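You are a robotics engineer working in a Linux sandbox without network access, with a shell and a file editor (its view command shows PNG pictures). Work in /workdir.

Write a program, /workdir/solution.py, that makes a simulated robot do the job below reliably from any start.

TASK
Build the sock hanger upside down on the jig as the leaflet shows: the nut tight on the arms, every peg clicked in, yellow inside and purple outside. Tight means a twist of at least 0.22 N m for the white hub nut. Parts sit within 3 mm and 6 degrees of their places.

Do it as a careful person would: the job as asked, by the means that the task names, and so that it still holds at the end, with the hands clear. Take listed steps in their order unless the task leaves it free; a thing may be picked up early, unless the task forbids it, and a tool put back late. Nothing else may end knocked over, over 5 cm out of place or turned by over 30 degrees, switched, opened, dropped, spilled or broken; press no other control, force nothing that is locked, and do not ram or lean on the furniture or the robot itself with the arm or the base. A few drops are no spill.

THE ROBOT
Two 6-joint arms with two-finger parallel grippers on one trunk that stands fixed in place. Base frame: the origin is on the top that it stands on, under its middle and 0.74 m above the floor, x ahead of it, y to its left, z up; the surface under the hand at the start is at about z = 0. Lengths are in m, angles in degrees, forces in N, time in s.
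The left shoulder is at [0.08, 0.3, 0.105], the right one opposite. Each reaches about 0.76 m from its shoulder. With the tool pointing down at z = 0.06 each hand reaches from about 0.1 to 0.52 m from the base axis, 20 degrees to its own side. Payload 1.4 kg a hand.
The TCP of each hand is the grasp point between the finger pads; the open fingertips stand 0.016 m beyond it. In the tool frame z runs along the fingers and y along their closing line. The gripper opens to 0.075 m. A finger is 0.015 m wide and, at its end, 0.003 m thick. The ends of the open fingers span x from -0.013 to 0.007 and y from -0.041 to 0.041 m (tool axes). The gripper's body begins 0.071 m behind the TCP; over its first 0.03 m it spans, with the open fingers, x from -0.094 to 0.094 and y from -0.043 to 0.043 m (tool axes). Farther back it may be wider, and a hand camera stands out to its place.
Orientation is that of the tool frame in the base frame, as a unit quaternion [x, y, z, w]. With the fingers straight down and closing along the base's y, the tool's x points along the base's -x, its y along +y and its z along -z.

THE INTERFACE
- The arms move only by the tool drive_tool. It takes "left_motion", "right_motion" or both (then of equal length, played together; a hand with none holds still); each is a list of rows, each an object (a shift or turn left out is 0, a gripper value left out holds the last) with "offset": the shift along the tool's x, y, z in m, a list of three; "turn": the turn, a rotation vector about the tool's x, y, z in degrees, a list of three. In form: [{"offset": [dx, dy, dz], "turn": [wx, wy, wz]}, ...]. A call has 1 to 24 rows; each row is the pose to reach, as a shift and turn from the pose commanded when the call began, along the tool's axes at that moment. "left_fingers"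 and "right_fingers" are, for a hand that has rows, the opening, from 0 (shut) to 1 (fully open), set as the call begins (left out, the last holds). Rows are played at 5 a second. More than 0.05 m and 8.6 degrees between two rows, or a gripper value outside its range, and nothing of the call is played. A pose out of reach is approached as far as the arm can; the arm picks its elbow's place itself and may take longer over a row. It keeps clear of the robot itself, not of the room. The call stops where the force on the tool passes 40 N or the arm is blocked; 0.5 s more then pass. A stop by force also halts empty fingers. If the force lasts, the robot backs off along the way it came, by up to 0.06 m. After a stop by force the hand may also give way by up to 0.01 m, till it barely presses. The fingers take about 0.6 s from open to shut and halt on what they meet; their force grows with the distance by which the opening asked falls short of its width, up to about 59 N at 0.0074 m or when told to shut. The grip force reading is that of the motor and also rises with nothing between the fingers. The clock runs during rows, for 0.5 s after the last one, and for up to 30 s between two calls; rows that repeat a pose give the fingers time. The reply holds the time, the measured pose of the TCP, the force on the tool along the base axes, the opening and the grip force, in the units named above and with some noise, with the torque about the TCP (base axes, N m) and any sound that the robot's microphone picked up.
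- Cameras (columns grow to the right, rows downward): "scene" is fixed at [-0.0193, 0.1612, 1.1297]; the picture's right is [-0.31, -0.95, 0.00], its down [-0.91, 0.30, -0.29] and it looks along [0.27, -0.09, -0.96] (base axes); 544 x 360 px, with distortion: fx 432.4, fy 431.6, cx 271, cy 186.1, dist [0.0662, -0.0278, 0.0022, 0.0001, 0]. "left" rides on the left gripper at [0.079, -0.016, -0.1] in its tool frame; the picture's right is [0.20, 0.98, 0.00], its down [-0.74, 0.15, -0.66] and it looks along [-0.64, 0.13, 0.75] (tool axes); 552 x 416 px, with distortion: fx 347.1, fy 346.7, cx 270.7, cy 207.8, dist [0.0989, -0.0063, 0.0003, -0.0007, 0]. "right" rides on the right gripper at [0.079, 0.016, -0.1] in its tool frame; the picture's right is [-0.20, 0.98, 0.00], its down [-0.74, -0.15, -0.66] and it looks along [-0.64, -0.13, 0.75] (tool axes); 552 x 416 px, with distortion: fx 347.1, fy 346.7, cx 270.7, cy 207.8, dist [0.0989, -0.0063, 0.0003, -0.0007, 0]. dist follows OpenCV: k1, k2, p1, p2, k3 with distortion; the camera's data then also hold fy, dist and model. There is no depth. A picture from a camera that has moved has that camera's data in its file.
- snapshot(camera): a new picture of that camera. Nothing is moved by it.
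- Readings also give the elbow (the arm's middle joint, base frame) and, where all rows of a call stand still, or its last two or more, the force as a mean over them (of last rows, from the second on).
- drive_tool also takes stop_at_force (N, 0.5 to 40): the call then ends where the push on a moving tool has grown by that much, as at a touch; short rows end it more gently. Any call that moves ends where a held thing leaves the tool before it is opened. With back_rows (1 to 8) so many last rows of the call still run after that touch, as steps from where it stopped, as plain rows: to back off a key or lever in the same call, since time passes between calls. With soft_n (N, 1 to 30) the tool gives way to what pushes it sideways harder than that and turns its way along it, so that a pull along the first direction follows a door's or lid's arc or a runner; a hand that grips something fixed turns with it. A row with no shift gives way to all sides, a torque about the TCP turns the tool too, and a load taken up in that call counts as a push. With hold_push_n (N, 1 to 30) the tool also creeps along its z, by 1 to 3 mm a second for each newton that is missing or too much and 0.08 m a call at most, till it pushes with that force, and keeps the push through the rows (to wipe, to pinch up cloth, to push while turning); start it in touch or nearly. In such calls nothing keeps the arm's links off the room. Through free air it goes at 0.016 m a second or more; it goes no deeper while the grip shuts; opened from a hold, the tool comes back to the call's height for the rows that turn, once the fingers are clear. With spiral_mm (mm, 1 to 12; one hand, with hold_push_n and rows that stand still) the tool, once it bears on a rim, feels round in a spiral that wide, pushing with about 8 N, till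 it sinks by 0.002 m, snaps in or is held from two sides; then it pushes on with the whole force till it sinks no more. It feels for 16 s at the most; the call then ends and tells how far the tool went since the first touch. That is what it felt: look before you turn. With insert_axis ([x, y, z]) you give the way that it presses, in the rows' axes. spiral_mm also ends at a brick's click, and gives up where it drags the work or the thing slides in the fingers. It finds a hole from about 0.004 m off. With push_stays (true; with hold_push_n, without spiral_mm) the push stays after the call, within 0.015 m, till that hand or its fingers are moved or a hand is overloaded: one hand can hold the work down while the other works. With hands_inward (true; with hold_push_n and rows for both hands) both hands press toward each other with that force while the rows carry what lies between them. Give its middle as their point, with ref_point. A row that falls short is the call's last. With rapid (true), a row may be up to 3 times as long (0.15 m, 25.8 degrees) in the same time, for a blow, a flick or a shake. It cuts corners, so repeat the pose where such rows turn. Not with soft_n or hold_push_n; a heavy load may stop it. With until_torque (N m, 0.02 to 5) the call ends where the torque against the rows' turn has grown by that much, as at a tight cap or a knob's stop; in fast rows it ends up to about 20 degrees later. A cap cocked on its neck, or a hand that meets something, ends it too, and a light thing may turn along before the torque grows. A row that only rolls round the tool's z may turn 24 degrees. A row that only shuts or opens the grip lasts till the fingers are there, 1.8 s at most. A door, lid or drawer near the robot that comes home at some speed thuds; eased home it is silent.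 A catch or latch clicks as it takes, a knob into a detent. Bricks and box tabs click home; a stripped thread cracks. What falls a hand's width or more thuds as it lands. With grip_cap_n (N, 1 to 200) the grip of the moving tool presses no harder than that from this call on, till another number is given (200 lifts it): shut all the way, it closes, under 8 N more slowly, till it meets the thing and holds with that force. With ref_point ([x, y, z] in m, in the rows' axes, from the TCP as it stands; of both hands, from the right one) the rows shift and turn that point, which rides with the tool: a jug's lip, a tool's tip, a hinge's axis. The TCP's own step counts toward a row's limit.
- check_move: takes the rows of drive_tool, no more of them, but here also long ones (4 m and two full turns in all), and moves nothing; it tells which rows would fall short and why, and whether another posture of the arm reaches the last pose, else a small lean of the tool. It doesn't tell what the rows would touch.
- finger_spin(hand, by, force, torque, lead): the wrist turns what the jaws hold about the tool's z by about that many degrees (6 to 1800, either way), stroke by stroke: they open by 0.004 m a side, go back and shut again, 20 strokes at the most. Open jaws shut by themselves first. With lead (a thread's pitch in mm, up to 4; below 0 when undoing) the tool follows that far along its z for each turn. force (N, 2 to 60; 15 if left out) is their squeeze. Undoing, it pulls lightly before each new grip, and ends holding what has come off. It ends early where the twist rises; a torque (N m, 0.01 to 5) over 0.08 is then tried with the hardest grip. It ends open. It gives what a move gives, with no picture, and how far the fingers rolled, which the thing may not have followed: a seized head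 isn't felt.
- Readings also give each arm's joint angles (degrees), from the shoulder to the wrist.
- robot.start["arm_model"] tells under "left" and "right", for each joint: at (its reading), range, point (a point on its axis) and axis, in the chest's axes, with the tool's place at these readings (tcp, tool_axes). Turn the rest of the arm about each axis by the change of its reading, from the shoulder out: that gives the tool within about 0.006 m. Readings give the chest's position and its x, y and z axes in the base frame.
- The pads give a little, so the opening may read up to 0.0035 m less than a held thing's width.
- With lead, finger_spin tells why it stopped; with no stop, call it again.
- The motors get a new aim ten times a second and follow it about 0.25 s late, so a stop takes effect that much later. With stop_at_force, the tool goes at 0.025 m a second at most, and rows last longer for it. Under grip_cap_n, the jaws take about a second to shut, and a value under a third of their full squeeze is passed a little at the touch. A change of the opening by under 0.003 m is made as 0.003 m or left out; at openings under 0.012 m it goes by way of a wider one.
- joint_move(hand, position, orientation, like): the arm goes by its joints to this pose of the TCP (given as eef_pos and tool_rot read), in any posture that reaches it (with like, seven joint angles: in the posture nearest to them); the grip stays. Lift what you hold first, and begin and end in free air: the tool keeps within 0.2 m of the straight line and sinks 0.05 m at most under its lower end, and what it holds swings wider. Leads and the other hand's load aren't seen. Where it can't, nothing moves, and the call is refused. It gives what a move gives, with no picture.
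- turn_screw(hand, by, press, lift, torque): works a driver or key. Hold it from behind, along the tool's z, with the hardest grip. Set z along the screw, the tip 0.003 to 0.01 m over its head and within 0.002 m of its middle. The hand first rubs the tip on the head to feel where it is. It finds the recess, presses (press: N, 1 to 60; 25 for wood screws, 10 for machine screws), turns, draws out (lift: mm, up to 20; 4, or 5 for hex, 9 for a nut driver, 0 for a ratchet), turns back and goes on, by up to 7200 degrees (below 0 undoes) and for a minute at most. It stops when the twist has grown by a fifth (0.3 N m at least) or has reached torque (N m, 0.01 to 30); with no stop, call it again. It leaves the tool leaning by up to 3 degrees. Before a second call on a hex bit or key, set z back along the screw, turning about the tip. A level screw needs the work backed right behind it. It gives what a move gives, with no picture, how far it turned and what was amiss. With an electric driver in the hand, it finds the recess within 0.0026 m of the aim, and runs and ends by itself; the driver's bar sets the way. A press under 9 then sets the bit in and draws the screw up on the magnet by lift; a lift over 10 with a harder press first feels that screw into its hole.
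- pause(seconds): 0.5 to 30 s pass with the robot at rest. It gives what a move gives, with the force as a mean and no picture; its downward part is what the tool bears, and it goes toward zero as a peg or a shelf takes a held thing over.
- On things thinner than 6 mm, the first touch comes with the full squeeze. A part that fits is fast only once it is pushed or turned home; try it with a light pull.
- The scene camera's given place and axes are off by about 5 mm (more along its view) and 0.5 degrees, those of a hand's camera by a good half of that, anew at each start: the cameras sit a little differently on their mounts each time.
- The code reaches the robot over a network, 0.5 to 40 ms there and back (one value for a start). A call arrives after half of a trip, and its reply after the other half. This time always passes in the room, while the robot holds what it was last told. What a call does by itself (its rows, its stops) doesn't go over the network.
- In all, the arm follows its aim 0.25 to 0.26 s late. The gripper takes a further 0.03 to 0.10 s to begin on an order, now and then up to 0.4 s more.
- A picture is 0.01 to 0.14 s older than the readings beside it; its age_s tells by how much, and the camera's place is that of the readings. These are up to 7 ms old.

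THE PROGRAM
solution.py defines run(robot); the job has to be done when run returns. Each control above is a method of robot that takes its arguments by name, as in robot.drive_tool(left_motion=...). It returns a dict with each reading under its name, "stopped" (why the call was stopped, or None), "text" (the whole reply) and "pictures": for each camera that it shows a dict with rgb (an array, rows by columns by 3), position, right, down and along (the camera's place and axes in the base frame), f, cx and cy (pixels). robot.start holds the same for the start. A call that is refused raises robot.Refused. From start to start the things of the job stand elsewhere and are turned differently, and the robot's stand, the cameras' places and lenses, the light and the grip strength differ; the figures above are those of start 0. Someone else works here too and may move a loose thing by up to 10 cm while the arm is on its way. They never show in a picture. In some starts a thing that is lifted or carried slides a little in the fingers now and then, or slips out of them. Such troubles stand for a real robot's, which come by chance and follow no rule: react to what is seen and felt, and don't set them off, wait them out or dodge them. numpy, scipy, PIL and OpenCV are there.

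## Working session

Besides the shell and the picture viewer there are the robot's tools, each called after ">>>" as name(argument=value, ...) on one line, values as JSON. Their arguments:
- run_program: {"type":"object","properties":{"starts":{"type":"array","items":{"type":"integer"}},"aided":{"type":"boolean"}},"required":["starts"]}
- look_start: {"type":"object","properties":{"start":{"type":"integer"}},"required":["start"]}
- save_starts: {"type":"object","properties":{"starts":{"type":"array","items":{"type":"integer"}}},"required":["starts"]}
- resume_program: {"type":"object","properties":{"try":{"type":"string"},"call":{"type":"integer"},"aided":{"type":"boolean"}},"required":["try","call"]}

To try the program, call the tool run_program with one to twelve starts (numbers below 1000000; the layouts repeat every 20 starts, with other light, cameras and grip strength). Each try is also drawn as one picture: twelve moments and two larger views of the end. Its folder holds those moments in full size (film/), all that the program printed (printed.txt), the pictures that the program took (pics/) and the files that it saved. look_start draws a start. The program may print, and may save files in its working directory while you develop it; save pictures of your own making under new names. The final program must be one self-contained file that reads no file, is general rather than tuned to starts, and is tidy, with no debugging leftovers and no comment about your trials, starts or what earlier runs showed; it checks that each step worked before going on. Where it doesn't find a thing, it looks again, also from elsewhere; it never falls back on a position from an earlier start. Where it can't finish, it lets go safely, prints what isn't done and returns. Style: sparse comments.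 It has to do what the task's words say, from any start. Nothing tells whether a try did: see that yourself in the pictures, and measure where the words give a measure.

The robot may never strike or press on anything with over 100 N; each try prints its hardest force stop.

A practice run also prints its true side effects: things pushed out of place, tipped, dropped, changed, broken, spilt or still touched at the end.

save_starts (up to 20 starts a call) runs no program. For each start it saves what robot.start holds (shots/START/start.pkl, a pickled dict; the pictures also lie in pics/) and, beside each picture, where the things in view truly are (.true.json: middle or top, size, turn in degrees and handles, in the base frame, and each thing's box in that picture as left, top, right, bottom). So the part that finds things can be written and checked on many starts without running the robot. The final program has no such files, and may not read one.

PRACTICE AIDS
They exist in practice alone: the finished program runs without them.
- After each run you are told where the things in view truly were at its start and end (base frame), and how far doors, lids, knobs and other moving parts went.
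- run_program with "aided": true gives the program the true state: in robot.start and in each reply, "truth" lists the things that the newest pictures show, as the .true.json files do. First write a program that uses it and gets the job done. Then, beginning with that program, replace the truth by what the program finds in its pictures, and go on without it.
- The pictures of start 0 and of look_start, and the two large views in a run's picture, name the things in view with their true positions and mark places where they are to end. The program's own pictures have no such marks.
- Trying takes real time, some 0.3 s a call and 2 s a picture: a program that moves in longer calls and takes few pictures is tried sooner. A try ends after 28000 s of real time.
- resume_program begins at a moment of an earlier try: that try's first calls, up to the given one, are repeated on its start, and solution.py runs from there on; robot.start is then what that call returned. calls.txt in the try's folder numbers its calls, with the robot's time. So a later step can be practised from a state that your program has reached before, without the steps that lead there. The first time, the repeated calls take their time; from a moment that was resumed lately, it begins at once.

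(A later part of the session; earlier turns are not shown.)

```bash
cd /workdir; cat dev/off.py; cat src/look.py; cat src/models.py
```

```text
# offline helpers on the real sources
from common import *
import json
NOTES=[]
def note(*a): NOTES.append(a)
DEV={}
load_src([n for n in 'kin shape models vision world motion plan look task'.split() if os.path.exists(f'/workdir/src/{n}.py')],globals())
def draw(w,view,scale=1.0,things=None):
    im=cv2.resize(np.uint8(view.image.clip(0,255))[...,::-1],None,fx=scale,fy=scale,interpolation=cv2.INTER_CUBIC)
    for t in (things or w.present()+view.hand.parts[:2]):
        e=w.edges(view,t,t.pose)
        for u in view.project(apply(t.pose,e.points)): cv2.circle(im,tuple((((u+.5)*scale-.5)*16).astype(int).tolist()),13,(0,0,255),-1,cv2.LINE_AA,4)
    return im
def truths(L):
    tr={}
    for e in L:
        for t in (e.get('truth') or e['r'].get('truth') or []): tr[(t['name'],tuple(t['centre']))]=t
    return list(tr.values())
def load_views(path,tags=None):
    L=pickle.load(open(path,'rb')); b=Belief(); H={h:Linkage(b,h) for h in SIDE}; w=World(b); H['left'].other,H['right'].other=H['right'],H['left']; views=[]; NOTES.clear()
    for e in L:
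        for h in H: H[h].read(e['r'])
        if e['kind']=='start': views+=[View(e['r']['pictures'][h],H[h]) for h in H]
        if e['kind']=='snap' and (not tags or e['tag'] in tags): views.append(View(e['pic'],H[e['h']]))
    views.sort(key=lambda v:v.hand.side); return L,H,w,views
def table_frame(st):
    tr=json.load(open(f'/workdir/shots/{st%20}/pics/000_scene.true.json'))['things']
    p0=[t for t in tr if 'yellow' in t['name']][0]; c=p0['centre'][:2] if st%20!=5 else (.177,-.14)
    return flat(*c,0,p0['yaw']+90)@flat(0.048,-0.075,0,0)
def shownotes(views,start=0,skip=()):
    last=None
    for n in NOTES[start:]:
        if n[0] in('fit','found') and str(n[2])[-3:] not in skip:
            if n[1] is not last: print('\n',views.index(n[1]),end=': '); last=n[1]
            print(f"{str(n[2])[:3]} {n[3].score*100:.0f} r{n[5]:.0f} x{n[6]:.0f}" if n[0]=='fit' else 'NEW',end='|')
    print()
def rundir(a):
    a=str(a)
    return sorted(glob.glob(f'/workdir/runs/*{a.split(":")[0]}_start{a.split(":")[1]}' if ':' in a else f'/workdir/runs/*_start{a}'))[-1]
def loadlog(a): return pickle.load(open(rundir(a)+'/log.pkl','rb'))
class FakeRobot:
    Refused=KeyError
    def __init__(s,r): s.start=r
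def unpack(p): return dict(p,rgb=cv2.imdecode(p['rgb'],1))
def restore(L,k):
    """world, hand and view as they were after snapshot k"""
    e=L[k]; side=e['kw']['camera']; r=next(x['r'] for x in L[k::-1] if 'r' in x and 'clock' in x['r'] and side+'_eef_pos' in x['r'])
    w=World(Belief()); H=[Hand(FakeRobot(r),w,s) for s in SIDE]; H[0].other,H[1].other=H[1],H[0]; h=H[side=='right']; st=e.get('state')
    if st:
        w.belief.cov*=1e-4
        if 'hands' in st:
            for g,(er,pl,cl) in zip(H,st['hands']): g.errors=er.copy(); g.parent.local=pl; g.camera.local=cl; g.correct(np.zeros(24))
        h.parent.local=st['tool']@inv(h.local); h.camera.local=inv(st['tool'])@st['cam']
        for i,T in st['things'].items(): w.things[i].put(T,spread(.5,.5,.5,.5,.5,.5))
        if h.posture.opening>.005 and r[side+'_grip_force']>3: h.load=min((p for p in w.parts if p.known),key=lambda p:np.linalg.norm(p.centre-h.pose[:3,3])); h.load.hand_to(h)
    return w,h,View(unpack(e['r']['pictures'][side]),h)
def synth(st):
    """world of a layout from the truth and the offline survey"""
    D=pickle.load(open(f'/workdir/worlds/{st}.pkl','rb')); r=pickle.load(open(f'/workdir/shots/{st}/start.pkl','rb'))
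    w=World(Belief()); H=[Hand(FakeRobot(r),w,s) for s in SIDE]; H[0].other,H[1].other=H[1],H[0]; B=table_frame(st)
    for k,T in D['things'].items(): w.things[k].put(T,spread(.5,.5,.5,.5,.5,.5))
    w.block.lay(B@flat(.17,.07,0,-90),1,1)
    tr=json.load(open(f'/workdir/shots/{st}/pics/000_scene.true.json'))['things']+D['truth']; A={}
    for t in tr:
        if t['name']=='hanger arm': A.setdefault((t['yaw'],round(t['centre'][0]*4),round(t['centre'][1]*4)),t)
        if 'nut' in t['name']: w.nut.lay(flat(*t['centre'][:2],0,0),1,1)
    for t in A.values():
        m=[a for a in w.arms if not a.known]
        if m and all(np.linalg.norm(a.centre-t['centre'])>.03 and abs(wrap(heading(a.pose[:3,0])-t['yaw']))>1.5 for a in w.arms if a.known): m[0].lay(flat(*t['centre'][:2],0,t['yaw'])@ARM.rests[0],1,1)
    t=[t for t in tr if t['name']=='hanger hub'][0]
    if not w.hub.known or st==13:
        R=HUB.rests[0 if t['centre'][2]<.035 else 2]; w.hub.lay(flat(*t['centre'][:2],0,t['yaw'])@R,1,1)
    return w,H
def topmap(w,s=700,extra=()):
    im=np.full((int(1.0*s),int(1.3*s),3),255,np.uint8); px=lambda p:np.int32(np.stack([(.75-p[...,1])*s,(.92-p[...,0])*s],-1))
    for y in (-.3,.3):
        for r in (.042,.4,.5,.6,.7): cv2.circle(im,px(np.array([.06,y])).tolist(),int(r*s),(200,200,200),1)
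    for sh,T in [(t.kind.shape,t.pose) for t in w.present()]+list(extra):
        for so in sh.solids: cv2.polylines(im,[cv2.convexHull(px(apply(T,so.reshape(-1,3))))],True,(0,0,0),1)
    return im
def builder(L,k):
    """the Builder as dumped after call k"""
    import zlib; src=open('/workdir/dev/rec.py').read(); g=dict(globals(),zlib=zlib); exec(src[src.index('def undump'):src.index('RESUME = ')],g)
    r=next(x['r'] for x in L[k::-1] if 'r' in x and 'left_eef_pos' in x['r']); b=Builder(FakeRobot(r)); g['undump'](b,L[k]['dump']); return b
def scatter(panels,bad,size=520):
    ims=[]
    for name,x,y in panels:
        im=np.full((size,size,3),255,np.uint8); f=lambda v,a:20+(v-a.min())/(np.ptp(a)+1e-9)*(size-40)
        for u,v,b in zip(f(x,x),size-f(y,y),bad): cv2.circle(im,(int(u),int(v)),3,(0,0,255) if b else (0,160,0),-1)
        cv2.putText(im,f'{name} x {x.min():.0f}..{x.max():.0f} y {y.min():.0f}..{y.max():.0f}',(5,14),0,.5,(0,0,0),1); cv2.rectangle(im,(0,0),(size-1,size-1),0,1); ims.append(im)
    cv2.imwrite('/workdir/v/a.png',np.hstack(ims))


# ------------------------------------------------------------ looking about

# Azimuth towards the middle, radius, height, lean and roll of the tool.
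SWEEP = [(0, 0.24, 0.2, 25, 0), (35, 0.24, 0.2, 25, 0), (65, 0.24, 0.2, 25, 0),
         (65, 0.2, 0.16, 5, 20), (65, 0.18, 0.16, 3, -85), (35, 0.24, 0.16, 5, -30),
         (10, 0.24, 0.16, 5, 60), (-20, 0.24, 0.16, 5, 0), (-35, 0.24, 0.2, 25, 0),
         (-70, 0.22, 0.18, 15, 0), (-65, 0.18, 0.16, 3, 85)]


class Lookout:
    """Moves the hand cameras to where things can be found and measured."""

    def __init__(self, world, hands):
        self.world, self.hands, self.gazes = world, hands, []

    def survey(self):
        world = self.world
        views = [View(hand.robot.start["pictures"][hand.side], hand) for hand in self.hands]
        for hand in self.hands:
            hand.slide(shifted(spun(hand.pose, (0, 1, 0), -12, hand.pose[:3, 3]), (-0.03, 0, 0.05)))
            hand.resync()
        for offset in (0, 12, -12):
            for hand, (azimuth, radius, z, lean, roll) in itertools.product(self.hands, SWEEP):
                yaw = -(azimuth + offset) * SIDE[hand.side]
                T = downward(hand.foot + radius * direction(yaw) + z * UP, yaw, lean)
                with contextlib.suppress(Setback):
                    hand.travel(inverse(hand.side, T @ flat(0, 0, 0, roll * SIDE[hand.side]))[0],
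                                NEARLY_SHUT)
                    views.append(hand.picture())
            agreed = world.survey(views)
            DEV.pop('fits', None)  # DEV
            found = world.jig.known and world.tray.known and world.leaflet.known
            if agreed and found:
                break
            views = views[:2]
        if not found:
            raise Setback("the jig, the tray or the leaflet was not found")

    def look(self, hand):
        view = hand.picture()
        self.world.update(view)
        note("look", view)  # DEV
        return view

    def viewpoints(self, hand, spot):
        """Tool poses that have the spot in view ahead of the fingertips, with their cost."""
        yaw = heading(spot - hand.foot)
        eye, ray = hand.camera.local[:3, 3], hand.camera.local[:3, :3] @ unit((0, -0.36, 1))
        turns = np.array([
            about(direction(yaw + 90), -lean) @ about(direction(yaw), sway)
            @ downward(spot, yaw + roll)[:3, :3] for lean in range(-30, 76, 15)
            for sway in range(-40, 41, 20) for roll in (-100, -50, 0, 50, 100)])
        before = [gaze for aim, gaze in self.gazes[-6:] if np.linalg.norm(aim - spot) < 0.05]
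        stale = sum(np.exp(-np.square(turns @ ray - gaze @ ray).sum(1) / 0.15)
                    + 0.6 * np.exp(-np.square(turns - gaze).sum((1, 2)) / 2) for gaze in before)
        lowest = 0.06 if self.world.hub.known and self.world.block.known else 0.125
        for distance in (0.2, 0.25, 0.31, 0.38, 0.46):
            tools = np.array([pose(R, spot - R @ (eye + distance * ray)) for R in turns])
            q, room = hand.solve(tools)
            costs = 10 * distance + stale + 2 * (turns @ ray)[:, 2]
            costs += span(q - hand.posture.joints)
            costs += 4 * np.linalg.norm(spot - hand.foot)
            for k in np.flatnonzero((room > 5) & (tools[:, 2, 3] > lowest)):
                yield costs[k], hand, tools[k]

    def look_at(self, spot, size, thing=None, hands=None):
        hands = hands or self.hands
        rooms = {hand: Room(hand) for hand in hands}
        others = [t for t in self.world.present() if t is not thing and t.parent not in hands]
        marks = spot + np.vstack([ring(0, 0, 0, 0.01, 4), ring(0, 0, 0, size, 8)])
        options = sorted((option for hand in hands for option in self.viewpoints(hand, spot)),
                         key=lambda option: option[0])
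        usable = []
        for cost, hand, T in options:
            if len(usable) > 2 and cost > min(option[0] for option in usable):
                break
            shown = hand.sees(T, marks) & ~screened((T @ hand.camera.local)[:3, 3], marks, others)
            if rooms[hand].pose_clearance(T) > 0.015:
                usable.append((cost + 6 * (1 - shown.mean()), hand, T))
        for _, hand, T in sorted(usable, key=lambda option: option[0])[:3]:
            self.gazes.append((spot, T[:3, :3]))
            with contextlib.suppress(Setback):
                hand.travel(T, None if hand.load else NEARLY_SHUT)
                return self.look(hand)
        return None

    def sight(self, thing, hands=None):
        """Measure a thing from close by."""
        for attempt in range(4):
            size = min(thing.kind.shape.radius, 0.035)
            view = self.look_at((thing.centre + thing.top) / 2, size, thing, hands)
            if not thing.known or view and thing.seen_in is view:
                return thing.known
            if attempt or not view:
                hands = None
        return False

    def search(self, parts, looks):
        for _ in range(looks):
            if part := next((part for part in parts if not part.known), None):
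                spot = self.world.likely_spot(part)
                part.sought += 1
                note("search", part, spot)  # DEV
                self.look_at(spot, part.kind.shape.radius + 0.015)

    def calibrate(self):
        """Show each hand a well-known thing from several sides."""
        def handiness(mark):
            company = sum(np.linalg.norm(mark.centre - other.centre) < 0.15 for other in marks)
            return 0.02 * min(company, 4) - abs(np.linalg.norm(mark.centre - hand.foot) - 0.36)

        world = self.world
        for hand in self.hands:
            mark = None
            for _ in range(5):
                marks = [thing for thing in (*world.arms, *world.pegs) if thing.seen_in]
                if mark not in marks:
                    mark = max([*marks, world.jig], key=handiness)
                self.look_at(mark.top, 0.02, mark, [hand])


# ------------------------------------------------------------------ models

JIG_TOP, TRAY_TOP, BLOCK_TOP = 70.0, 16.0, 64.0
PIN_RADIUS, ARM_HEIGHT, NOTCH, STEM = 24.0, 15.0, 22.0, 9.5
PEG_HOLES = {"yellow": 56.0, "purple": 102.0}
TRAY_HOLES = [(x, y, TRAY_TOP) for x in (-75, -25, 25, 75) for y in (-48, 0, 48)]
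LEAFLET_FACE = pose(np.column_stack([(0, -1, 0), (0.5, 0, 0.866), (-0.866, 0, 0.5)]), (0, 0, 2))
LEAFLET_SHEET, LEAFLET_SQUARE = (-210, 210, 0, 297), (107, 197, 22, 106)

PEG_SOLIDS = [lathe([(6.2, 0), (6.2, 4)]), mirrored([(8.6, 8.2), (6.3, 42.5), (3.6, 52.3)], 11.8),
              lathe([(1.8, -STEM), (2.8, -8), (2.6, 8.2)], n=12)]
FINGER_RINGS = np.array([oblong(-6, 6.2, 0, 2.8, 15.9), oblong(-26.2, 6.5, 0, 7.4, -11),
                         oblong(-75.6, 6.3, 6, 24, -50.5), oblong(-95, 6, 7, 28, -62)])
FINGER_SOLIDS = [FINGER_RINGS[k:k + 2] for k in range(3)]


def hub_solids():
    solids = [lathe([(42, 0), (42, 4)], n=48), lathe([(7.7, 4), (7.7, 38.5), (5.8, 40.7)]),
              slab(46, 11.8, -9.4, 0)]
    wedge = np.array([[(28.1, -7.2, z), (38.8, -13.4, z), (38.8, 13.4, z), (28.1, 7.2, z)]
                      for z in (4, 11.1)])
    pin = lathe([(2.8, 4), (2.8, 12), (1.8, 13)], PIN_RADIUS, n=12)
    for k in range(6):
        solids += [wedge @ about(UP, 60 * k + 30).T, pin @ about(UP, 60 * k).T]
    bends = np.radians(np.arange(0, 271, 30))
    hook = [(0, 0, -9)] + [(16 * math.sin(a), 0, 16 * math.cos(a) - 39) for a in bends]
    return solids + [rod(a, b, 2.7) for a, b in zip(hook, hook[1:])]


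class Kind:
    """A sort of thing: its shape, the coloured marks it is found by and the ways it rests."""

    def __init__(self, name, shape, error, score, marks=None, rests=((0, 0),), period=360,
                 twins=(), play=(0, 0, 0, 0, 0, 0), fitted_above=-1.0, odd_rests=()):
        self.score = score
        self.name, self.shape, self.marks, self.period = name, shape, marks or shape, period
        self.twins, self.play, self.fitted_above = twins, spread(*play), fitted_above
        self.steady = [self.resting(*rest) for rest in rests]
        self.rests = self.steady + [self.resting(*rest) for rest in odd_rests]
        turn = math.degrees(error / 1000 / shape.radius)
        A = adjoint(pose(None, shape.centre))
        self.noise = A @ spread(error, error, error, turn, turn, turn) @ A.T

    def resting(self, tilt, roll):
        R = about((1, 0, 0), tilt) @ about(UP, roll)
        x, y, _ = R @ self.shape.centre
        return pose(R, (-x, -y, -(self.shape.corners @ R[2]).min() if tilt else 0.0))


def spread(x, y, z, tilt_x, tilt_y, yaw):
    """Covariance of a pose from deviations in mm and degrees."""
    return np.diag(np.r_[np.array([x, y, z]) / 1000, np.radians([tilt_x, tilt_y, yaw])] ** 2)


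def slotted(name, solids, length, width, top, error):
    slot = slab(length, width, top - 0.1, top)
    return Kind(name, Shape(solids, [(slot[1], UP)], 1.2), error, 0.78, Shape([slot]),
                period=180, fitted_above=0.05)


JIG = slotted("jig", [slab(290, 270, 58, JIG_TOP), box(100, 120, -125, 125, 0, 58),
                      box(-120, -100, -125, 125, 0, 58)], 47.2, 13.1, JIG_TOP, 0.3)
BLOCK = slotted("block", [slab(90, 60, 0, BLOCK_TOP)], 52, 16, BLOCK_TOP, 0.5)
TRAY = Kind("tray", Shape([slab(190, 132, 0, TRAY_TOP)], step=1.2), 0.5, 0.8,
            Shape([PEG_SOLIDS[1] + hole for hole in TRAY_HOLES], step=5), period=180,
            fitted_above=0.0155)
LEAFLET = Kind("leaflet", Shape([apply(LEAFLET_FACE, box(*LEAFLET_SHEET, -2, 0)),
                                 box(4, 192, -210, 210, 0, 1)],
                                [(apply(LEAFLET_FACE, oblong(*LEAFLET_SQUARE, 0)),
                                  LEAFLET_FACE[:3, 2])], 1.5), 3.0, 0.55, fitted_above=0.0015)
HUB = Kind("hub", Shape(hub_solids()), 0.15, 0.55, play=(0.7, 0.7, 0.7, 2.5, 2.5, 10),
           rests=[(55, 10), (55, 170)] + [(139.5, roll) for roll in range(30, 360, 60)],
           odd_rests=[(0, 0), (180, 0)],
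           twins=[flat(0, 0, 0, yaw) for yaw in range(60, 360, 60)])
ARM = Kind("arm", Shape([box(-8.5, NOTCH, -7, 7, 5, ARM_HEIGHT),
                         box(NOTCH, 114, -7, 7, 0, ARM_HEIGHT)],
                        [(ring(x, 0, ARM_HEIGHT, 3.4), UP) for x in (0, *PEG_HOLES.values())]
                        + [(ring(0, 0, 5, 3.4), -UP)]),
           0.1, 0.68, rests=[(0, 0), (90, 0), (-90, 0), (180, 0)],
           twins=[spun(spun(np.eye(4), (1, 0, 0), roll, (0, 0, 0.0075)), UP, yaw, (0.05275, 0, 0))
                  for roll in (0, 90, 180, 270) for yaw in (0, 180)][1:])
NUT = Kind("nut", Shape([lathe([(27, 0), (27, 3.7)], n=40), lathe([(17.2, 3.7), (17.2, 22)], n=32)],
                        [(ring(0, 0, 22, 8.3, 24), UP), (ring(0, 0, 0, 8.3, 24), -UP)]),
           0.15, 0.58, rests=[(0, 0), (118, 0), (180, 0)])
PEG = Kind("peg", Shape(PEG_SOLIDS), 0.25, 0.5, rests=[(90, 0), (94, 90)], odd_rests=[(0, 0)],
           play=(0.3, 0.3, 0, 1, 1, 3))
FINGERS = [Kind("finger", Shape([solid * (1, s, 1) for solid in FINGER_SOLIDS]), 0.3, 0.5,
                fitted_above=-0.045) for s in (1, -1)]
RAIL = Kind("rail", Shape([box(-95, 7, -50, 50, -85, -59)], step=5), 1.0, 1.0)
```

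```bash
cd /workdir; sed -n 1,200p src/world.py
```

```text
# ------------------------------------------------------- what is known where

Posture = namedtuple("Posture", "joints slack opening")

CAMERA_MOUNT = {
    "left": pose(rotation(np.radians((-34.36, -27.97, 74.7))), (0.079, -0.016, -0.1)),
    "right": pose(rotation(np.radians((-29.4, -36.2, 96.85))), (0.079, 0.016, -0.1))}
DRIFT = np.array([0.045, 0.03, 0.02, 0.035, 0.05, 0.03])
USUAL_JOINTS = np.array([0.0, 26.0, 75.0, 80.0, 90.0, 0.0])
SPOTS = np.mgrid[-0.05:0.8:0.015, -0.9:0.9:0.015, 0:1].reshape(3, -1).T
LAYERS = np.array([0.014, 0.066])
SLIP = spread(3, 0.1, 3, 0.3, 8, 0.3)
SLIPS = [pose(about((0, 1, 0), turn), (x, 0, z)) for turn in (0, 15, -15, 35, -35)
         for x in (0, 0.008, -0.008) for z in (0, 0.008)]
ASKEW = spread(6, 6, 6, 12, 12, 12)
SWIVELS = [spun(flat(0, 0, z, 0), (0, 1, 0), way * turn, (0, 0, 0.008))
           for turn in range(30, 110, 12) for way in (1, -1) for z in (0, 0.008)]


class Setback(Exception):
    """A step did not work out."""


class Stale(Setback):
    """A plan no longer fits what is seen."""


class Belief:
    """One Kalman filter over the arms' geometry and the poses of all things."""

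    def __init__(self):
        self.nodes, self.cov = [], np.zeros((0, 0))

    def enrol(self, node, size):
        self.nodes.append(node)
        self.cov = np.pad(self.cov, (0, size))
        return slice(len(self.cov) - size, len(self.cov))

    def reset(self, node, cov):
        self.cov[node.slot] = self.cov[:, node.slot] = 0
        self.cov[node.slot, node.slot] = cov

    def relative(self, thing, camera):
        """Sensitivity and covariance of a thing's pose as a camera sees it."""
        H = adjoint(inv(thing.pose)) @ (thing.jacobian() - camera.jacobian())
        return H, H @ self.cov @ H.T + thing.kind.noise

    def update(self, H, cov, step, narrowed):
        gain = np.linalg.solve(cov, H @ self.cov).T
        self.cov -= gain @ (cov - narrowed) @ gain.T
        self.cov = (self.cov + self.cov.T) / 2
        change = gain @ step
        for node in self.nodes:
            if node.known:
                node.correct(change[node.slot])


class Node:
    """An uncertain pose that rides on its parent's."""

    def __init__(self, belief, size=6):
        self.belief, self.slot = belief, belief.enrol(self, size)
        self.parent = self.local = None

    @property
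    def known(self):
        return self.local is not None

    @property
    def pose(self):
        if not self.known:
            raise Setback(f"the {self} is lost")
        return self.parent.pose @ self.local if self.parent else self.local

    def put(self, T, cov, axes=None, parent=None):
        self.parent, self.local = parent, inv(parent.pose) @ T if parent else T
        self.belief.reset(self, 0)
        self.loosen(cov, axes)

    def hand_to(self, parent):
        """Let it ride on another parent from where it is."""
        T, cov = self.pose, self.belief.cov
        H = adjoint(inv(T)) @ (self.jacobian() - parent.jacobian())
        cov[self.slot] = H @ cov
        cov[:, self.slot] = cov @ H.T
        self.parent, self.local = parent, inv(parent.pose) @ T

    def loosen(self, cov, axes=None):
        A = np.eye(6) if axes is None else adjoint(inv(self.pose) @ axes)
        self.belief.cov[self.slot, self.slot] += A @ cov @ A.T

    def jacobian(self):
        J = self.parent.jacobian() if self.parent else np.zeros((6, len(self.belief.cov)))
        J[:, self.slot] = self.own_jacobian()
        return J

    def own_jacobian(self):
        return adjoint(self.pose)

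    def correct(self, change):
        self.local = nudged(self.local, change)


class Thing(Node):
    def __init__(self, belief, kind, colour):
        super().__init__(belief)
        self.kind, self.colour = kind, colour
        self.edge_colour = colour if kind.marks is kind.shape else None
        self.seen_in = self.held_in = self.seat = self.last_place = None
        self.share = self.clearest = self.sought = self.dragged = 0

    def __str__(self):
        return f"{self.colour} peg" if self.kind is PEG else self.kind.name

    @property
    def centre(self):
        return apply(self.pose, self.kind.shape.centre)

    @property
    def top(self):
        return np.append(self.centre[:2], apply(self.pose, self.kind.shape.corners)[:, 2].max())

    @property
    def loose(self):
        return self.known and not self.seat and not isinstance(self.parent, Linkage)

    def lay(self, T, shift, turn):
        """Take it to rest at T, give or take a shift (mm) and a turn on its support."""
        self.put(T, self.kind.play)
        self.loosen(spread(shift, shift, 0.1, 0.05, 0.05, turn), pose(None, self.centre))

    def relabel(self, twin):
        A, cov = adjoint(inv(twin)), self.belief.cov
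        self.local = self.local @ twin
        cov[self.slot] = A @ cov[self.slot]
        cov[:, self.slot] = cov[:, self.slot] @ A.T

    def unsettle(self, shift):
        if isinstance(self.parent, Thing):
            return self.parent.unsettle(shift / 2)
        turn = math.degrees(shift / 1000 / self.kind.shape.radius)
        free = 1.0 if self.parent or self.kind is HUB else 0.1
        self.loosen(spread(shift, shift, free * shift, free * turn, free * turn, turn),
                    pose(None, self.centre))

    def forget(self):
        self.parent = self.local = self.seen_in = self.seat = None
        self.clearest = 0.0


class Linkage(Node):
    """An arm's true tool pose: each joint has an offset, a sag, a backlash and a drift."""

    def __init__(self, belief, side):
        super().__init__(belief, 24)
        self.side, self.foot = side, np.array([0.06, 0.3 * SIDE[side], 0.0])
        self.parent, self.camera = Node(belief), Node(belief)
        self.camera.parent = self
        tool, points, axes = chain(side, USUAL_JOINTS)
        self.recentring = -twists(points - tool[:3, 3], axes)[:3] * (0, 0, 0, 1, 0.8, 0.8)
        self.parts = [Thing(belief, kind, "black") for kind in (*FINGERS, RAIL)]
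        self.posture = self.load = self.other = None
        self.forget()

    def forget(self):
        """Go back to what is usual for such an arm."""
        self.parent.local = spun(flat(0.002, 0, 0, 0), (0, 1, 0), -0.9, self.foot + 0.064 * UP)
        self.camera.local = CAMERA_MOUNT[self.side]
        self.errors = np.zeros((4, 6))
        self.errors[0, 1:3], self.errors[2, 0] = 0.25, 0.09
        self.errors[1] = 0, 0.05, 0, 0.5, 1.27, 0
        self.doubt()

    def doubt(self, share=1.0):
        """Give up all, or a share, of the trust in what has been learned about the arm."""
        if share == 1:
            for node in (self, self.parent, self.camera):
                self.belief.reset(node, 0)
        offset, sag = (0.6, 0.5, 0.5, 2, 1.6, 2.7), (0, 0.02, 0.02, 0.12, 0.2, 0.2)
        deviations = share * np.r_[offset, sag, 0.04, [0.02] * 5, DRIFT]
        self.belief.cov[self.slot, self.slot] += np.diag(deviations ** 2)
        self.parent.loosen(share ** 2 * spread(4, 3, 2, 0.2, 0.4, 0), pose(None, self.foot))
        self.camera.loosen(share ** 2 * spread(2.7, 2.7, 4, 0.2, 0.2, 0.2))

    def read(self, reply):
        q = np.delete(reply[f"{self.side}_joint angles"], 2)
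        tool, points, axes = chain(self.side, q)
        J = twists(points - tool[:3, 3], axes)[:3] * 1000
        miss = (reply[f"{self.side}_eef_pos"] - tool[:3, 3]) * 1000
        q = q + J.T @ np.linalg.solve(J @ J.T + 4 * np.eye(3), miss)
        slack = self.slack_at(q) if self.posture else np.zeros(6)
        self.take(Posture(q, slack, reply[f"{self.side}_gripper_width"]))

    def slack_at(self, q):
        return np.clip(self.posture.slack - (q - self.posture.joints) / 0.17, -1, 1)

    def drift_kept(self, q):
        return np.exp(-abs(q - self.posture.joints) / 3)
```

```bash
cd /workdir; sed -n 200,795p src/world.py
```

```text
        return np.exp(-abs(q - self.posture.joints) / 3)

    def bias_at(self, q):
        causes = np.ones(6), gravity_torques(self.side, q), self.slack_at(q), self.drift_kept(q)
        return (self.errors * causes).sum(0)

    def take(self, posture):
        if self.posture:
            kept = self.drift_kept(posture.joints)
            drift = np.arange(self.slot.stop - 6, self.slot.stop)
            self.errors[3] *= kept
            self.belief.cov[drift] *= kept[:, None]
            self.belief.cov[:, drift] *= kept
            self.belief.cov[drift, drift] += (1 - kept ** 2) * DRIFT ** 2
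        self.posture = posture
        self.causes = np.array([np.ones(6), gravity_torques(self.side, posture.joints),
                                posture.slack, np.ones(6)])
        for part, s in zip(self.parts, (0.5, -0.5, 0)):
            part.parent, part.local = self, pose(None, (0, s * posture.opening, 0))
        self.correct(np.zeros(24))

    def correct(self, change):
        self.errors += change.reshape(4, 6)
        self.bias = (self.errors * self.causes).sum(0)
        tool, *self.joint_axes = chain(self.side, self.posture.joints + self.bias)
        self.local = shifted(tool, self.recentring @ self.errors[0])

    def links(self, q):
        """The tool's pose, and the centres of spheres that cover the arm."""
        tool, (_, shoulder, elbow, nod, wrist, _), axes = chain(self.side, q + self.bias)
        crook = elbow + 0.06 * about(axes[2], -76.2) @ unit(nod - elbow)
        centres = [*np.linspace(shoulder, elbow, 6), *np.linspace(crook, nod, 4),
                   wrist - 0.062 * axes[4]]
        return self.base @ tool, apply(self.base, centres)

    @property
    def base(self):
        return self.parent.pose @ pose(None, self.recentring @ self.errors[0])

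    def own_jacobian(self):
        J = np.tile(twists(*self.joint_axes), 4) * self.causes.ravel()
        J[:3, :6] += self.recentring
        return adjoint(self.parent.pose) @ J


def screened(eye, pts, things):
    blocked = np.zeros(len(pts), bool)
    for thing in things:
        back = inv(thing.pose)
        blocked |= thing.kind.shape.blocks(apply(back, eye), apply(back, pts))
    return blocked


def replayed(views):
    """Each view in turn, with its arm's model set back to the posture it had then."""
    for view in views:
        now = view.hand.posture
        view.hand.take(view.posture)
        yield view
        view.hand.take(now)
        view.shed()


class World:
    """Finds the things in the hand cameras' pictures and keeps track of them."""

    def __init__(self, belief):
        self.belief, self.rng = belief, np.random.default_rng(0)
        self.jig, self.block = Thing(belief, JIG, "slot"), Thing(belief, BLOCK, "slot")
        self.tray, self.leaflet = Thing(belief, TRAY, "pegs"), Thing(belief, LEAFLET, "white")
        self.hub, self.nut = Thing(belief, HUB, "white"), Thing(belief, NUT, "white")
        self.arms = [Thing(belief, ARM, "teal") for _ in range(6)]
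        self.pegs = [Thing(belief, PEG, colour) for colour in PEG_HOLES for _ in range(6)]
        self.parts = [self.hub, self.nut, *self.arms, *self.pegs]
        self.things = [self.jig, *self.arms, self.block, self.hub, self.nut, *self.pegs,
                       self.tray, self.leaflet]
        self.former_places = []
        self.traces = {t.colour: np.zeros((2, len(LAYERS), len(SPOTS))) for t in self.things}

    def present(self):
        return [thing for thing in self.things if thing.known]

    def axes(self):
        """The jig's place, with x across the slot and away from the robot."""
        axes = self.jig.pose @ flat(0, 0, 0, 90)
        return axes @ flat(0, 0, 0, 0 if axes[:2, 0] @ (axes[:2, 3] + (0.3, 0)) > 0 else 180)

    def wall(self):
        """The place of the wall behind the leaflet."""
        axes = self.axes()
        corners = apply(inv(axes) @ self.leaflet.pose, LEAFLET.shape.corners)
        return axes @ flat(corners[:, 0].max(), 0, 0, 0)

    def support(self, pts):
        """Height of the top under each point."""
        height = np.zeros(np.shape(pts)[:-1])
        for stand in (self.jig, self.block, self.tray):
            top = stand.kind.shape.high
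            if stand.known:
                over = (abs(apply(inv(stand.pose), pts)) < top)[..., :2].all(-1)
                height = np.maximum(height, top[2] * over)
        return height[()]

    def on_table(self, spots):
        """Whether spots lie on the stretch of table that the robot and the things mark out."""
        back = inv(self.axes())
        marks = apply(back, [0 * UP, *self.former_places, *(t.centre for t in self.present())])
        x, y, _ = apply(back, spots).T
        return (x > marks[0, 0] + 0.02) & (abs(y - y.clip(*np.sort(marks[:, 1])[[0, -1]])) < 0.02)

    def sunk(self, part):
        """How far a part has to be lifted to come free of what it stands in."""
        upright = part.kind in (HUB, PEG) and part.pose[2, 2] > 0.9
        if part.parent is self.hub:
            return 0.009 if part.kind is ARM else 0.014
        return -part.kind.shape.low[2] if upright else 0.0

    def off_hole(self, spot):
        holes = apply(self.tray.pose, np.divide(TRAY_HOLES, 1000))
        return np.linalg.norm((holes - spot)[:, :2], axis=1).min()

    def free_holes(self):
        pegs = [apply(inv(self.tray.pose), peg.centre) for peg in self.pegs if peg.known]
        return [hole for hole in TRAY_HOLES
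                if np.linalg.norm(1000 * np.array(pegs) - hole - 15 * UP, axis=1).min() > 35]

    def hidden(self, view, skip, pts):
        others = [other for other in view.hand.parts + self.present() if other is not skip]
        return screened(view.camera[:3, 3], pts, others)

    def edges(self, view, thing, T):
        """The thing's edge samples that the view would show if it were at T."""
        shape, eye = thing.kind.shape, apply(inv(T), view.camera[:3, 3])
        index, contour, lands = shape.outline(eye)
        points, tangents = shape.points[index], shape.tangents[index]
        uv, ahead = view.project(apply(T, [points, points + tangents]))
        length = np.linalg.norm(ahead - uv, axis=1) * (points[:, 2] > thing.kind.fitted_above)
        use = np.flatnonzero(shape.rank[index] < length / (3 if thing.edge_colour else 5))
        use = use[~shape.blocks(eye, points[use])]
        total = max(len(use), 1)
        use = use[view.lookup(view.inside, uv[use])]
        use = use[~self.hidden(view, thing, apply(T, points[use]))]
        return Edges(points[use], tangents[use], lands[use], contour[use], shape.rim[index[use]],
                     len(use) / total)

    def refine(self, view, thing, prior, cov, start, reach):
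        for width in ([reach, 3] if reach > 5 else [reach]):
            edges = self.edges(view, thing, start)
            if len(edges.points) < 20:
                return None, edges.share
            fit = view.fit(edges, thing.edge_colour, prior, cov, start, width)
            start = fit.pose
        return fit, edges.share

    def patch(self, view, thing, centre, reach, mask=None):
        mask = view.colours[thing.colour] if mask is None else mask
        return Patch(view, mask, centre, thing.kind.marks.radius, reach,
                     functools.partial(self.hidden, view, thing))

    def track(self, view, thing, least_share=0.25):
        """Update a thing from a view: True if it is there, False if not, None if unclear."""
        T, kind = thing.pose, thing.kind
        probes = kind.shape.probes[::7]
        uv = view.project(apply(T, probes))
        shown = view.lookup(view.inside, uv)
        far = np.linalg.norm(thing.centre - view.camera[:3, 3]) > 0.3 + 5 * kind.shape.radius
        if far or shown.mean() < 0.6 * least_share:
            return None
        H, cov = self.belief.relative(thing, view.hand.camera)
        moves = [view.project(apply(nudged(T, d), probes[shown])) - uv[shown]
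                 for d in np.linalg.cholesky(cov).T]
        doubt = min(2.5 * math.sqrt(np.square(moves).sum((0, 2)).mean()) + 1.5, 60)
        start, reach = T, doubt
        if kind is TRAY and doubt > 6 or (
                kind is PEG and doubt > 0.018 * view.pixels_per_metre(thing.centre)
                and isinstance(thing.parent, Thing)):
            return None
        if doubt > 9 and kind not in (*FINGERS, LEAFLET):
            patch = self.patch(view, thing, apply(T, kind.marks.centre), doubt)
            _, moved, share, cover = patch.match(kind.marks, T)
            if share > 0.6 and cover > 0.6:
                start, reach = moved, 6 + doubt / 5
            elif doubt > 18:
                return False if share > 0.8 and thing.edge_colour else None
        fit, share = self.refine(view, thing, T, cov, start, reach)
        if fit is None or share < least_share:
            return None
        surprise = fit.step @ np.linalg.solve(cov, fit.step)
        note("fit", view, thing, fit, share, doubt, surprise)  # DEV
        if fit.score < kind.score * (0.75 + 0.25 * ramp(doubt, 3, 10)):
            return False if share > 0.7 else None
        if surprise > 30:
            thing.unsettle(1.0)
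            view.hand.doubt(0.03)
            return None
        self.belief.update(H, cov, fit.step, fit.cov)
        thing.seen_in, thing.share = view, share
        return True

    def holes_show(self, view, arm, T):
        """From -1 to 1: whether the picture has dark spots spaced like the holes of an arm at T."""
        along = np.add.outer(np.add.outer((0, -6, 6), (0, *PEG_HOLES.values())), np.arange(-9, 10))
        pts = apply(T, np.divide([(x, 0, ARM_HEIGHT) for x in along.flat], 1000))
        uv = view.project(pts)
        shown = view.lookup(view.inside & ~view.gripper, uv) & ~self.hidden(view, arm, pts)
        hole, *beside = view.lookup(view.image[..., 1], uv).reshape(along.shape)
        dark = ramp(hole / np.minimum(*beside), 0.95, 0.85)
        return ((0.25, 0.5, 0.25) @ ((2 * dark - 1) * shown.reshape(along.shape).all(0))).max()

    def check_ends(self, view, arm):
        """Swap an arm's ends where the spacing of its holes shows it to lie the other way round."""
        swap = ARM.twins[0]
        if self.holes_show(view, arm, arm.pose @ swap) > self.holes_show(view, arm, arm.pose) + 0.4:
            note("swapped", arm)  # DEV
            arm.relabel(swap)
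            arm.loosen(spread(5, 1, 0, 0, 0, 1))
            self.track(view, arm)

    def identify(self, view, thing):
        """Switch to a look-alike pose of the thing where that explains more of the view."""
        cov = self.belief.relative(thing, view.hand.camera)[1]
        twins, merits = [np.eye(4), *thing.kind.twins], []
        stands = [s for s in (self.jig, self.block) if s.known and thing.kind is HUB
                  and thing.pose[2, 2] > 0.9 and gap(s.pose, thing.pose)[0] < 0.1]
        for twin in twins:
            T, A = thing.pose @ twin, adjoint(inv(twin))
            fit, _ = self.refine(view, thing, T, A @ cov @ A.T, T, 4)
            bonus = 0.05 * T[2, 2]
            if fit and thing.kind is ARM and T[2, 2] > 0.9:
                bonus += 0.4 * self.holes_show(view, thing, fit.pose)
            merit = fit.count * (fit.score - 0.45 + bonus) if fit else 0.0
            merits.append(merit + sum(50 * abs(s.pose[:3, 0] @ T[:3, 0]) for s in stands))
        merits[0] += 0.5
        thing.relabel(twins[np.argmax(merits)])

    def observe(self, view):
        for thing in self.present() * 2:
            if thing.known and thing.seen_in is not view and self.track(view, thing):
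                clear = thing.share ** 2 * view.pixels_per_metre(thing.centre)
                needed = 0.7 if thing.kind is ARM and thing.pose[2, 2] < 0.9 else 1.1
                if thing.kind.twins and not thing.parent and clear > needed * thing.clearest:
                    thing.clearest = max(clear, thing.clearest)
                    self.identify(view, thing)
                if thing.kind is ARM and thing.loose and thing.pose[2, 2] > 0.9:
                    self.check_ends(view, thing)
                if thing.loose and self._doubled(thing):
                    note("doubled", thing)  # DEV
                    thing.forget()

    def _doubled(self, thing):
        """Whether a thing has been mistaken for another of its kind."""
        others = [t for t in self.present() if t.kind is thing.kind and t is not thing]
        return any(t.kind.shape.distance(apply(inv(t.pose), [thing.centre]))[0] < 0.0005
                   for t in others)

    def cover(self, view, thing):
        """Share of a thing's expected silhouette that has its colour, if that can be seen."""
        uv = np.argwhere(view.silhouette([thing], 0))[::7, ::-1]
        if len(uv) < 25 or np.linalg.norm(thing.centre - view.camera[:3, 3]) > 0.4:
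            return None
        depth = apply(inv(view.camera), thing.centre)[2] + 0.5 * thing.kind.shape.radius
        rays = np.column_stack([(uv - view.middle) / view.focal, np.ones(len(uv))])
        pts, floor = apply(view.camera, rays * depth), self.support(thing.centre) + 0.003
        pts = np.where(pts[:, 2:] < floor, view.ground(uv, floor), pts)
        shown = view.lookup(view.inside, uv) & ~self.hidden(view, thing, pts)
        shown &= view.lookup(view.colours["black"], uv) < 0.5
        framed = view.lookup(view.inside, view.project(apply(thing.pose, thing.kind.shape.probes)))
        if depth < 0.05 or shown.mean() < 0.6 or framed.mean() < 0.5:
            return None
        return view.lookup(view.colours[thing.colour], uv[shown]).mean()

    def check_slip(self, view, part):
        """Start afresh on a held part's pose where another one explains the view better."""
        T, tool = part.pose, view.hand.pose
        earlier, part.held_in = part.held_in, view
        if earlier and view.repeats(earlier, part):
            return
        note("changed", bool(earlier))  # DEV
        cov, A = self.belief.relative(part, view.hand.camera)[1], adjoint(inv(T) @ tool)
        stay, _ = self.refine(view, part, T, cov, T, 7)
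        if stay is None or self.obscured(view.hand, tool) > 0.3:
            part.held_in = earlier
            return
        best = stay._replace(score=stay.score + 0.09)
        astray = stay.score < 0.3 * part.kind.score
        roll = spread(0, 0, 0, 0, 0, 12 * (astray and part.kind is HUB))
        for slip, reach in itertools.product(SLIPS + SWIVELS if astray else SLIPS, (7, 20)):
            for yaw in (0, 20, -20) if roll.any() else (0,):
                start = tool @ slip @ part.local @ flat(0, 0, 0, yaw)
                fit, _ = self.refine(view, part, start, cov + A @ SLIP @ A.T + roll, start, reach)
                if fit and fit.score > best.score and fit.count > (0.6 - astray / 5) * stay.count:
                    best = fit
            if reach > 7 and best.score > 1.1 * part.kind.score:
                break
        moved = differ(best.pose, stay.pose, 0.001, 1.5)
        if moved and best.score > (0.6 if astray else 0.85) * part.kind.score:
< truncated lines 297-316 >
...s - eye).sum(1) ** -2)

    def update(self, view):
        """Take in a new view: measure what is known, drop what has gone, find what is missing."""
        for part in self.parts:
            if part.parent is view.hand:
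                self.check_slip(view, part)
        self.observe(view)
        for part in self.parts:
            if part.known and part.seen_in is not view and part.loose:
                cover = self.cover(view, part)
                if cover is not None and cover < 0.25:
                    note("gone", part, cover)  # DEV
                    self.lose(part)
        self.discover(view, [*self.parts, self.block])
        if self.hub.loose and self.sunk(self.hub) and not self.block.known:
            self.locate_block([view])
        view.shed()

    def discover(self, view, things):
        """Try the missing ones of these things on the blobs that nothing known explains."""
        for colour in dict.fromkeys(thing.colour for thing in things if not thing.known):
            alike = [t for t in self.present() if t.edge_colour == colour]
            coloured = view.colours[colour] * view.inside
            mask = coloured * ~view.silhouette(alike, 3)
            if colour == "white" and self.jig.known and self.leaflet.known:
                mask *= apply(inv(self.wall()), view.ground(np.indices(view.size).T, 0))[..., 0] < 0
            solid = cv2.morphologyEx(np.uint8(mask > 0.5), cv2.MORPH_OPEN, np.ones((3, 3)))
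            count, labels = cv2.connectedComponents(cv2.dilate(solid, np.ones((5, 5))))
            areas = np.bincount(labels[solid > 0], minlength=count)
            hints = np.zeros(mask.shape)
            for label in [k for k in np.argsort(-areas)[:12] if areas[k] > 30]:
                blob = (labels == label) * mask
                missing = {t.kind: t for t in things if t.colour == colour and not t.known}
                guesses = [(*match, thing) for thing in missing.values() for match in
                           self._guess(view, thing, thing.kind.rests, blob, coloured - mask)]
                if not missing or self._explain(view, guesses, blob.sum()):
                    continue
                hint = view.on_wood(labels == label) if guesses else -1
                if not any(self._explain_askew(view, thing, blob, coloured - mask)
                           for thing in missing.values() if hint > 0.5 and thing.sought > 5):
                    hints[labels == label] = hint
            spots = self.spots().reshape(-1, 3)
            uv = view.project(spots)
            shown = view.lookup(view.inside & ~view.gripper, uv)
            shown[shown] = ~self.hidden(view, None, spots[shown])
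            weight = shown * (0.06 / np.square(spots - view.camera[:3, 3]).sum(1)).clip(0, 1)
            self.traces[colour] += np.reshape([weight * view.lookup(hints, uv), weight],
                                              self.traces[colour].shape)

    def spots(self):
        return SPOTS + UP * (self.support(SPOTS) + LAYERS[:, None])[..., None]

    def lose(self, part):
        if part.known:
            part.last_place, part.sought = part.centre, 0
            part.forget()
            near = np.linalg.norm((SPOTS - part.last_place)[:, :2], axis=1) < 0.3
            self.traces[part.colour][..., near] = 0

    def likely_spot(self, part):
        """Where to look for a part: at unexplained colour, else where nobody has looked yet."""
        origin = self.jig.centre if part.last_place is None else part.last_place
        reach = 0.35 if part.last_place is None else 0.1
        prior = 0.12 / (1 + np.square((SPOTS - origin)[:, :2] / reach).sum(1))
        layers = 2 if part is self.hub else 1
        hits, looks = self.traces[part.colour][:, :layers]
        chance, spots = (hits + prior) / (looks + 0.4), self.spots()[:layers]
        chance[1:] -= 0.3 + 10 * self.support(SPOTS)
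        for thing in self.present():
            if thing.colour == part.colour and thing in self.parts:
                chance *= thing.kind.shape.distance(apply(inv(thing.pose), spots[0])) > 0.02
        chance *= ramp(STAND.distance(spots[0]), 0.005, 0.03) * ramp(SPOTS[:, 0], -0.1, 0.1)
        chance *= np.hypot(SPOTS[:, 0] - 0.06, abs(SPOTS[:, 1]) - 0.3) < 0.78
        chance *= abs(apply(inv(self.axes()), SPOTS)[:, 0] + 0.05) < 0.41
        if self.leaflet.known:
            x, y, _ = apply(inv(self.leaflet.pose), SPOTS).T
            chance *= (x < -0.01) | (abs(y) > 0.23)
        spot = spots.reshape(-1, 3)[chance.argmax()]
        near = np.exp(-np.square((spots - spot) / 0.06).sum(2))
        looks += near * (0.5 + 0.5 * looks)
        return spot

    def _best_guess(self, view, guesses, area, play=0.0):
        guesses = [g for g in guesses if g[0] > 0.25 * area and g[2] > 0.75 and g[3] > 0.7]
        guesses.sort(key=lambda guess: -guess[0])
        best = 0.0, None, None, None
        for gain, T, _, _, thing in guesses[:min(6 + len(guesses) // 10, 30)]:
            thing.lay(T, 5, 5)
            cov = self.belief.relative(thing, view.hand.camera)[1] + play
            fit, _ = self.refine(view, thing, T, cov, T, 8 if thing.edge_colour else 20)
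            thing.forget()
            if fit and (merit := fit.score / thing.kind.score + gain / area) > best[0]:
                best = merit, thing, T, fit.pose
        return best

    def _explain_askew(self, view, part, blob, claimed):
        """Try a part in any attitude, as it may have come to lean on something."""
        attitudes = self.rng.uniform((26, 0), (180, 360), (50, 2))
        rests = [*part.kind.rests, *itertools.starmap(part.kind.resting, attitudes)]
        guesses = [(*match, part) for match in self._guess(view, part, rests, blob, claimed)]
        merit, _, _, fitted = self._best_guess(view, guesses, blob.sum(), ASKEW)
        note("askew", part, merit)  # DEV
        if merit > 1.9:
            part.lay(fitted, 2, 2)
            self.identify(view, part)
            part.lay(part.pose, 30, 6)
            part.loosen(ASKEW)
            if self._unlikely(view, part) or not self.track(view, part, 0.55):
                part.forget()
        return part.known

    def _explain(self, view, guesses, area):
        _, thing, T, fitted = self._best_guess(view, guesses, area)
        if thing is None:
            return False
        centre, goal = (apply(U, thing.kind.marks.centre) for U in (T, fitted))
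        axis = 2 if math.hypot(*T[:2, 2]) > 0.5 else 0
        T = spun(T, UP, heading(fitted[:3, axis]) - heading(T[:3, axis]), centre)
        if thing.kind is HUB:
            T = T @ flat(0, 0, 0, heading(T[:3, :3].T @ fitted[:3, 0]))
        thing.lay(shifted(T, view.ground(view.project(goal), centre[2]) - centre), 2, 2)
        self.identify(view, thing)
        thing.lay(thing.pose, 30, 6)
        least_share = 0.3 if thing is self.jig else 0.55
        if not self._unlikely(view, thing) and self.track(view, thing, least_share):
            note("found", view, thing)  # DEV
            return True
        thing.forget()
        return False

    def _unlikely(self, view, thing):
        if thing.kind is PEG and self.sunk(thing) and self.off_hole(thing.centre) > 0.005:
            return True
        reach = 0.04 if thing.kind is ARM else 0.008
        return any(other is not thing and other.kind is thing.kind and other.seen_in is not view
                   and np.linalg.norm(other.centre - thing.centre) < reach
                   for other in self.present())

    def _guess(self, view, thing, rests, blob, claimed):
        uv, area = np.argwhere(blob > 0.5).mean(0)[::-1], blob.sum()
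        kind, floor = thing.kind, 0.0
        if thing in self.parts:
            floor = next(top for top in (JIG_TOP / 1000, TRAY_TOP / 1000, 0.0)
                         if not top or self.support(view.ground(uv, top + 0.01)) == top)
        patches = {}
        for rest in rests:
            standing = kind in (HUB, PEG) and rest[2, 2] > 0.9
            holder = max(floor, BLOCK_TOP / 1000) if kind is HUB else TRAY_TOP / 1000
            rest = shifted(rest, UP * (holder if standing else floor))
            height = round(apply(rest, kind.marks.centre)[2], 3)
            spot = view.ground(uv, height)
            size = area / (kind.marks.radius * view.pixels_per_metre(spot)) ** 2
            if not (0.02 < size < 4 and np.linalg.norm(spot - view.hand.foot) < 0.85):
                continue
            if standing and kind is PEG and self.off_hole(spot) > 0.012:
                continue
            if height not in patches:
                reach = 0.45 * kind.marks.radius * view.pixels_per_metre(spot)
                patches[height] = self.patch(view, thing, spot, reach, blob + claimed / 2)
            round_one = kind is NUT and abs(rest[2, 2]) > 0.9
            step = 360 if round_one else 15 if thing.colour == "white" else 6
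            for yaw in range(0, kind.period, step):
                yield patches[height].match(kind.marks, flat(*spot[:2], 0, yaw) @ rest)

    def locate_tray(self, views):
        """Search for the tray's pattern of pegs, and tell the colour in each hole."""
        cell = 0.005
        grid = np.moveaxis(np.mgrid[-0.1:0.8:cell, -0.8:0.8:cell, 0.045:0.061:0.015], 0, -1)
        yellow = purple = looks = 0.0
        for view in replayed(views):
            uv = view.project(grid)
            weight = view.lookup(view.inside & ~view.gripper, uv)
            weight = weight / np.square(grid - view.camera[:3, 3]).sum(-1)
            yellow += (view.lookup(view.colours["yellow"], uv) * weight).sum(-1)
            purple += (view.lookup(view.colours["purple"], uv) * weight).sum(-1)
            looks += weight.sum(-1)
        shade = cv2.GaussianBlur((yellow - purple) / (looks + 10), (0, 0), 1)
        best = (0.15, None, None)
        for yaw in range(0, 180, 2):
            holes = np.round(apply(flat(0, 0, 0, yaw), TRAY_HOLES)[:, :2] / 1000 / cell).astype(int)
            score = np.mean([np.roll(abs(shade), -hole, (0, 1)) for hole in holes], axis=0)
            at = np.unravel_index(score.argmax(), score.shape)
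            if score[at] > best[0]:
                best = score[at], flat(*grid[at][0, :2], 0, yaw), (holes + at) % shade.shape
        note("tray", best[0])  # DEV
        if best[1] is not None:
            self.tray.lay(best[1], 5, 2)
            for peg, k in zip(self.pegs, np.argsort(-shade[tuple(best[2].T)])):
                self.stand_in_tray(peg, k)

    def stand_in_tray(self, peg, k):
        hole = self.tray.pose @ pose(None, np.divide(TRAY_HOLES[k], 1000))
        peg.put(hole, spread(0.3, 0.3, 0.1, 0.7, 0.7, 3), parent=self.tray)

    def locate_leaflet(self, views):
        """Search behind the jig for the sheet, which is cooler in tone than all around it."""
        def border(x0, x1, y0, y1, out):
            loop = oblong(x0 - out, x1 + out, y0 - out, y1 + out, 0)
            return np.concatenate(np.linspace(loop, np.roll(loop, -1, 0), 7)[1:-1])

        pairs = [np.concatenate([border(*LEAFLET_SHEET, out), border(*LEAFLET_SQUARE, -out)])
                 for out in (-6, 9)]
        axes = self.axes()
        poses = np.array([axes @ flat(x, y, 0, yaw) for x in np.arange(0.13, 0.31, 0.008)
                          for y in np.arange(-0.24, 0.245, 0.01) for yaw in range(-15, 16, 3)])
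        pts = apply_each(poses, apply(LEAFLET_FACE, pairs)[:, None] / 1000)
        score = np.zeros(len(poses))
        for view in replayed(views):
            if view.lookup(view.inside, view.project(pts[0, ::50])).mean() > 0.2:
                usable = view.inside & ~view.gripper & ~view.silhouette([self.jig], 2)
                for some in np.array_split(np.arange(len(poses)), 20):
                    uv = view.project(pts[:, some])
                    paper, beside = view.lookup(view.warmth, uv)
                    contrast = np.clip(beside - paper, -0.15, 0.15) * (paper < 0.1)
                    score[some] += (contrast * view.lookup(usable, uv).all(0)).sum(1)
        note("leaflet", score.max(), np.percentile(score, 99))  # DEV
        if score.max() > 2:
            self.leaflet.lay(poses[score.argmax()], 5, 1.5)

    def locate_block(self, views):
        """Search for the block under a standing hub, which hides its slot."""
        best = (BLOCK.score, None)
        for view in replayed(views):
            if not self.track(view, self.hub, 0.7):
                continue
            for yaw, (x, y) in itertools.product((0, 60, 120), [(0, 0)] + [
                    (x, y) for x in np.linspace(-0.045, 0.045, 7) for y in (-0.037, 0.037)]):
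                T = flat(*self.hub.pose[:2, 3], 0, heading(self.hub.pose[:3, 0]) + yaw)
                T = T @ flat(x, y, 0, 0)
                fit, share = self.refine(view, self.block, T, spread(6, 6, 0.5, 0.2, 0.2, 4), T, 12)
                if fit and share > 0.3 and fit.score > best[0]:
                    best = fit.score, flat(*fit.pose[:2, 3], 0, heading(fit.pose[:3, 0]))
        if best[1] is not None:
            self.block.lay(best[1], 2, 2)
            self.hub.clearest = 0.0

    def digest(self, views, wanted):
        """Calibrate the arms afresh and map the table; return the hands that saw the jig."""
        for hand in {view.hand for view in views}:
            hand.doubt()
        for thing in self.present():
            if thing in wanted:
                thing.forget()
                self.traces[thing.colour] *= 0
            elif not thing.parent:
                thing.lay(thing.pose, 4, 1.5)
        witnesses = set()
        for view in replayed(views):
            if view.posture.opening > 0.03:
                for finger in view.hand.parts[:2]:
                    self.track(view, finger)
            self.observe(view)
            self.discover(view, wanted)
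            if self.jig.seen_in is view:
                witnesses.add(view.hand)
        return witnesses

    def chart(self, views):
        self.digest(views, [*self.arms, self.jig, self.block])
        self.locate_tray(views)
        if self.jig.known:
            self.locate_leaflet(views)
        self.digest(views, [*self.arms, self.hub, self.nut])
        if self.hub.known and self.hub.pose[2, 2] > 0.9 and not self.block.known:
            self.locate_block(views)
        return self.digest(views, [])

    def survey(self, views):
        """Chart the table until both arms agree on it; one false match can lead an arm astray."""
        hands = {view.hand for view in views}
        for attempt in range(4):
            if attempt:
                views = self.rng.permutation(views)
                for node in (*self.things, *hands):
                    node.forget()
            if (self.chart(sorted(views, key=lambda view: view.hand.side)) == hands
                    and all(abs(hand.errors[0, :3]).max() < 2 for hand in hands)):
                return True
            note("astray")  # DEV
        return False
```

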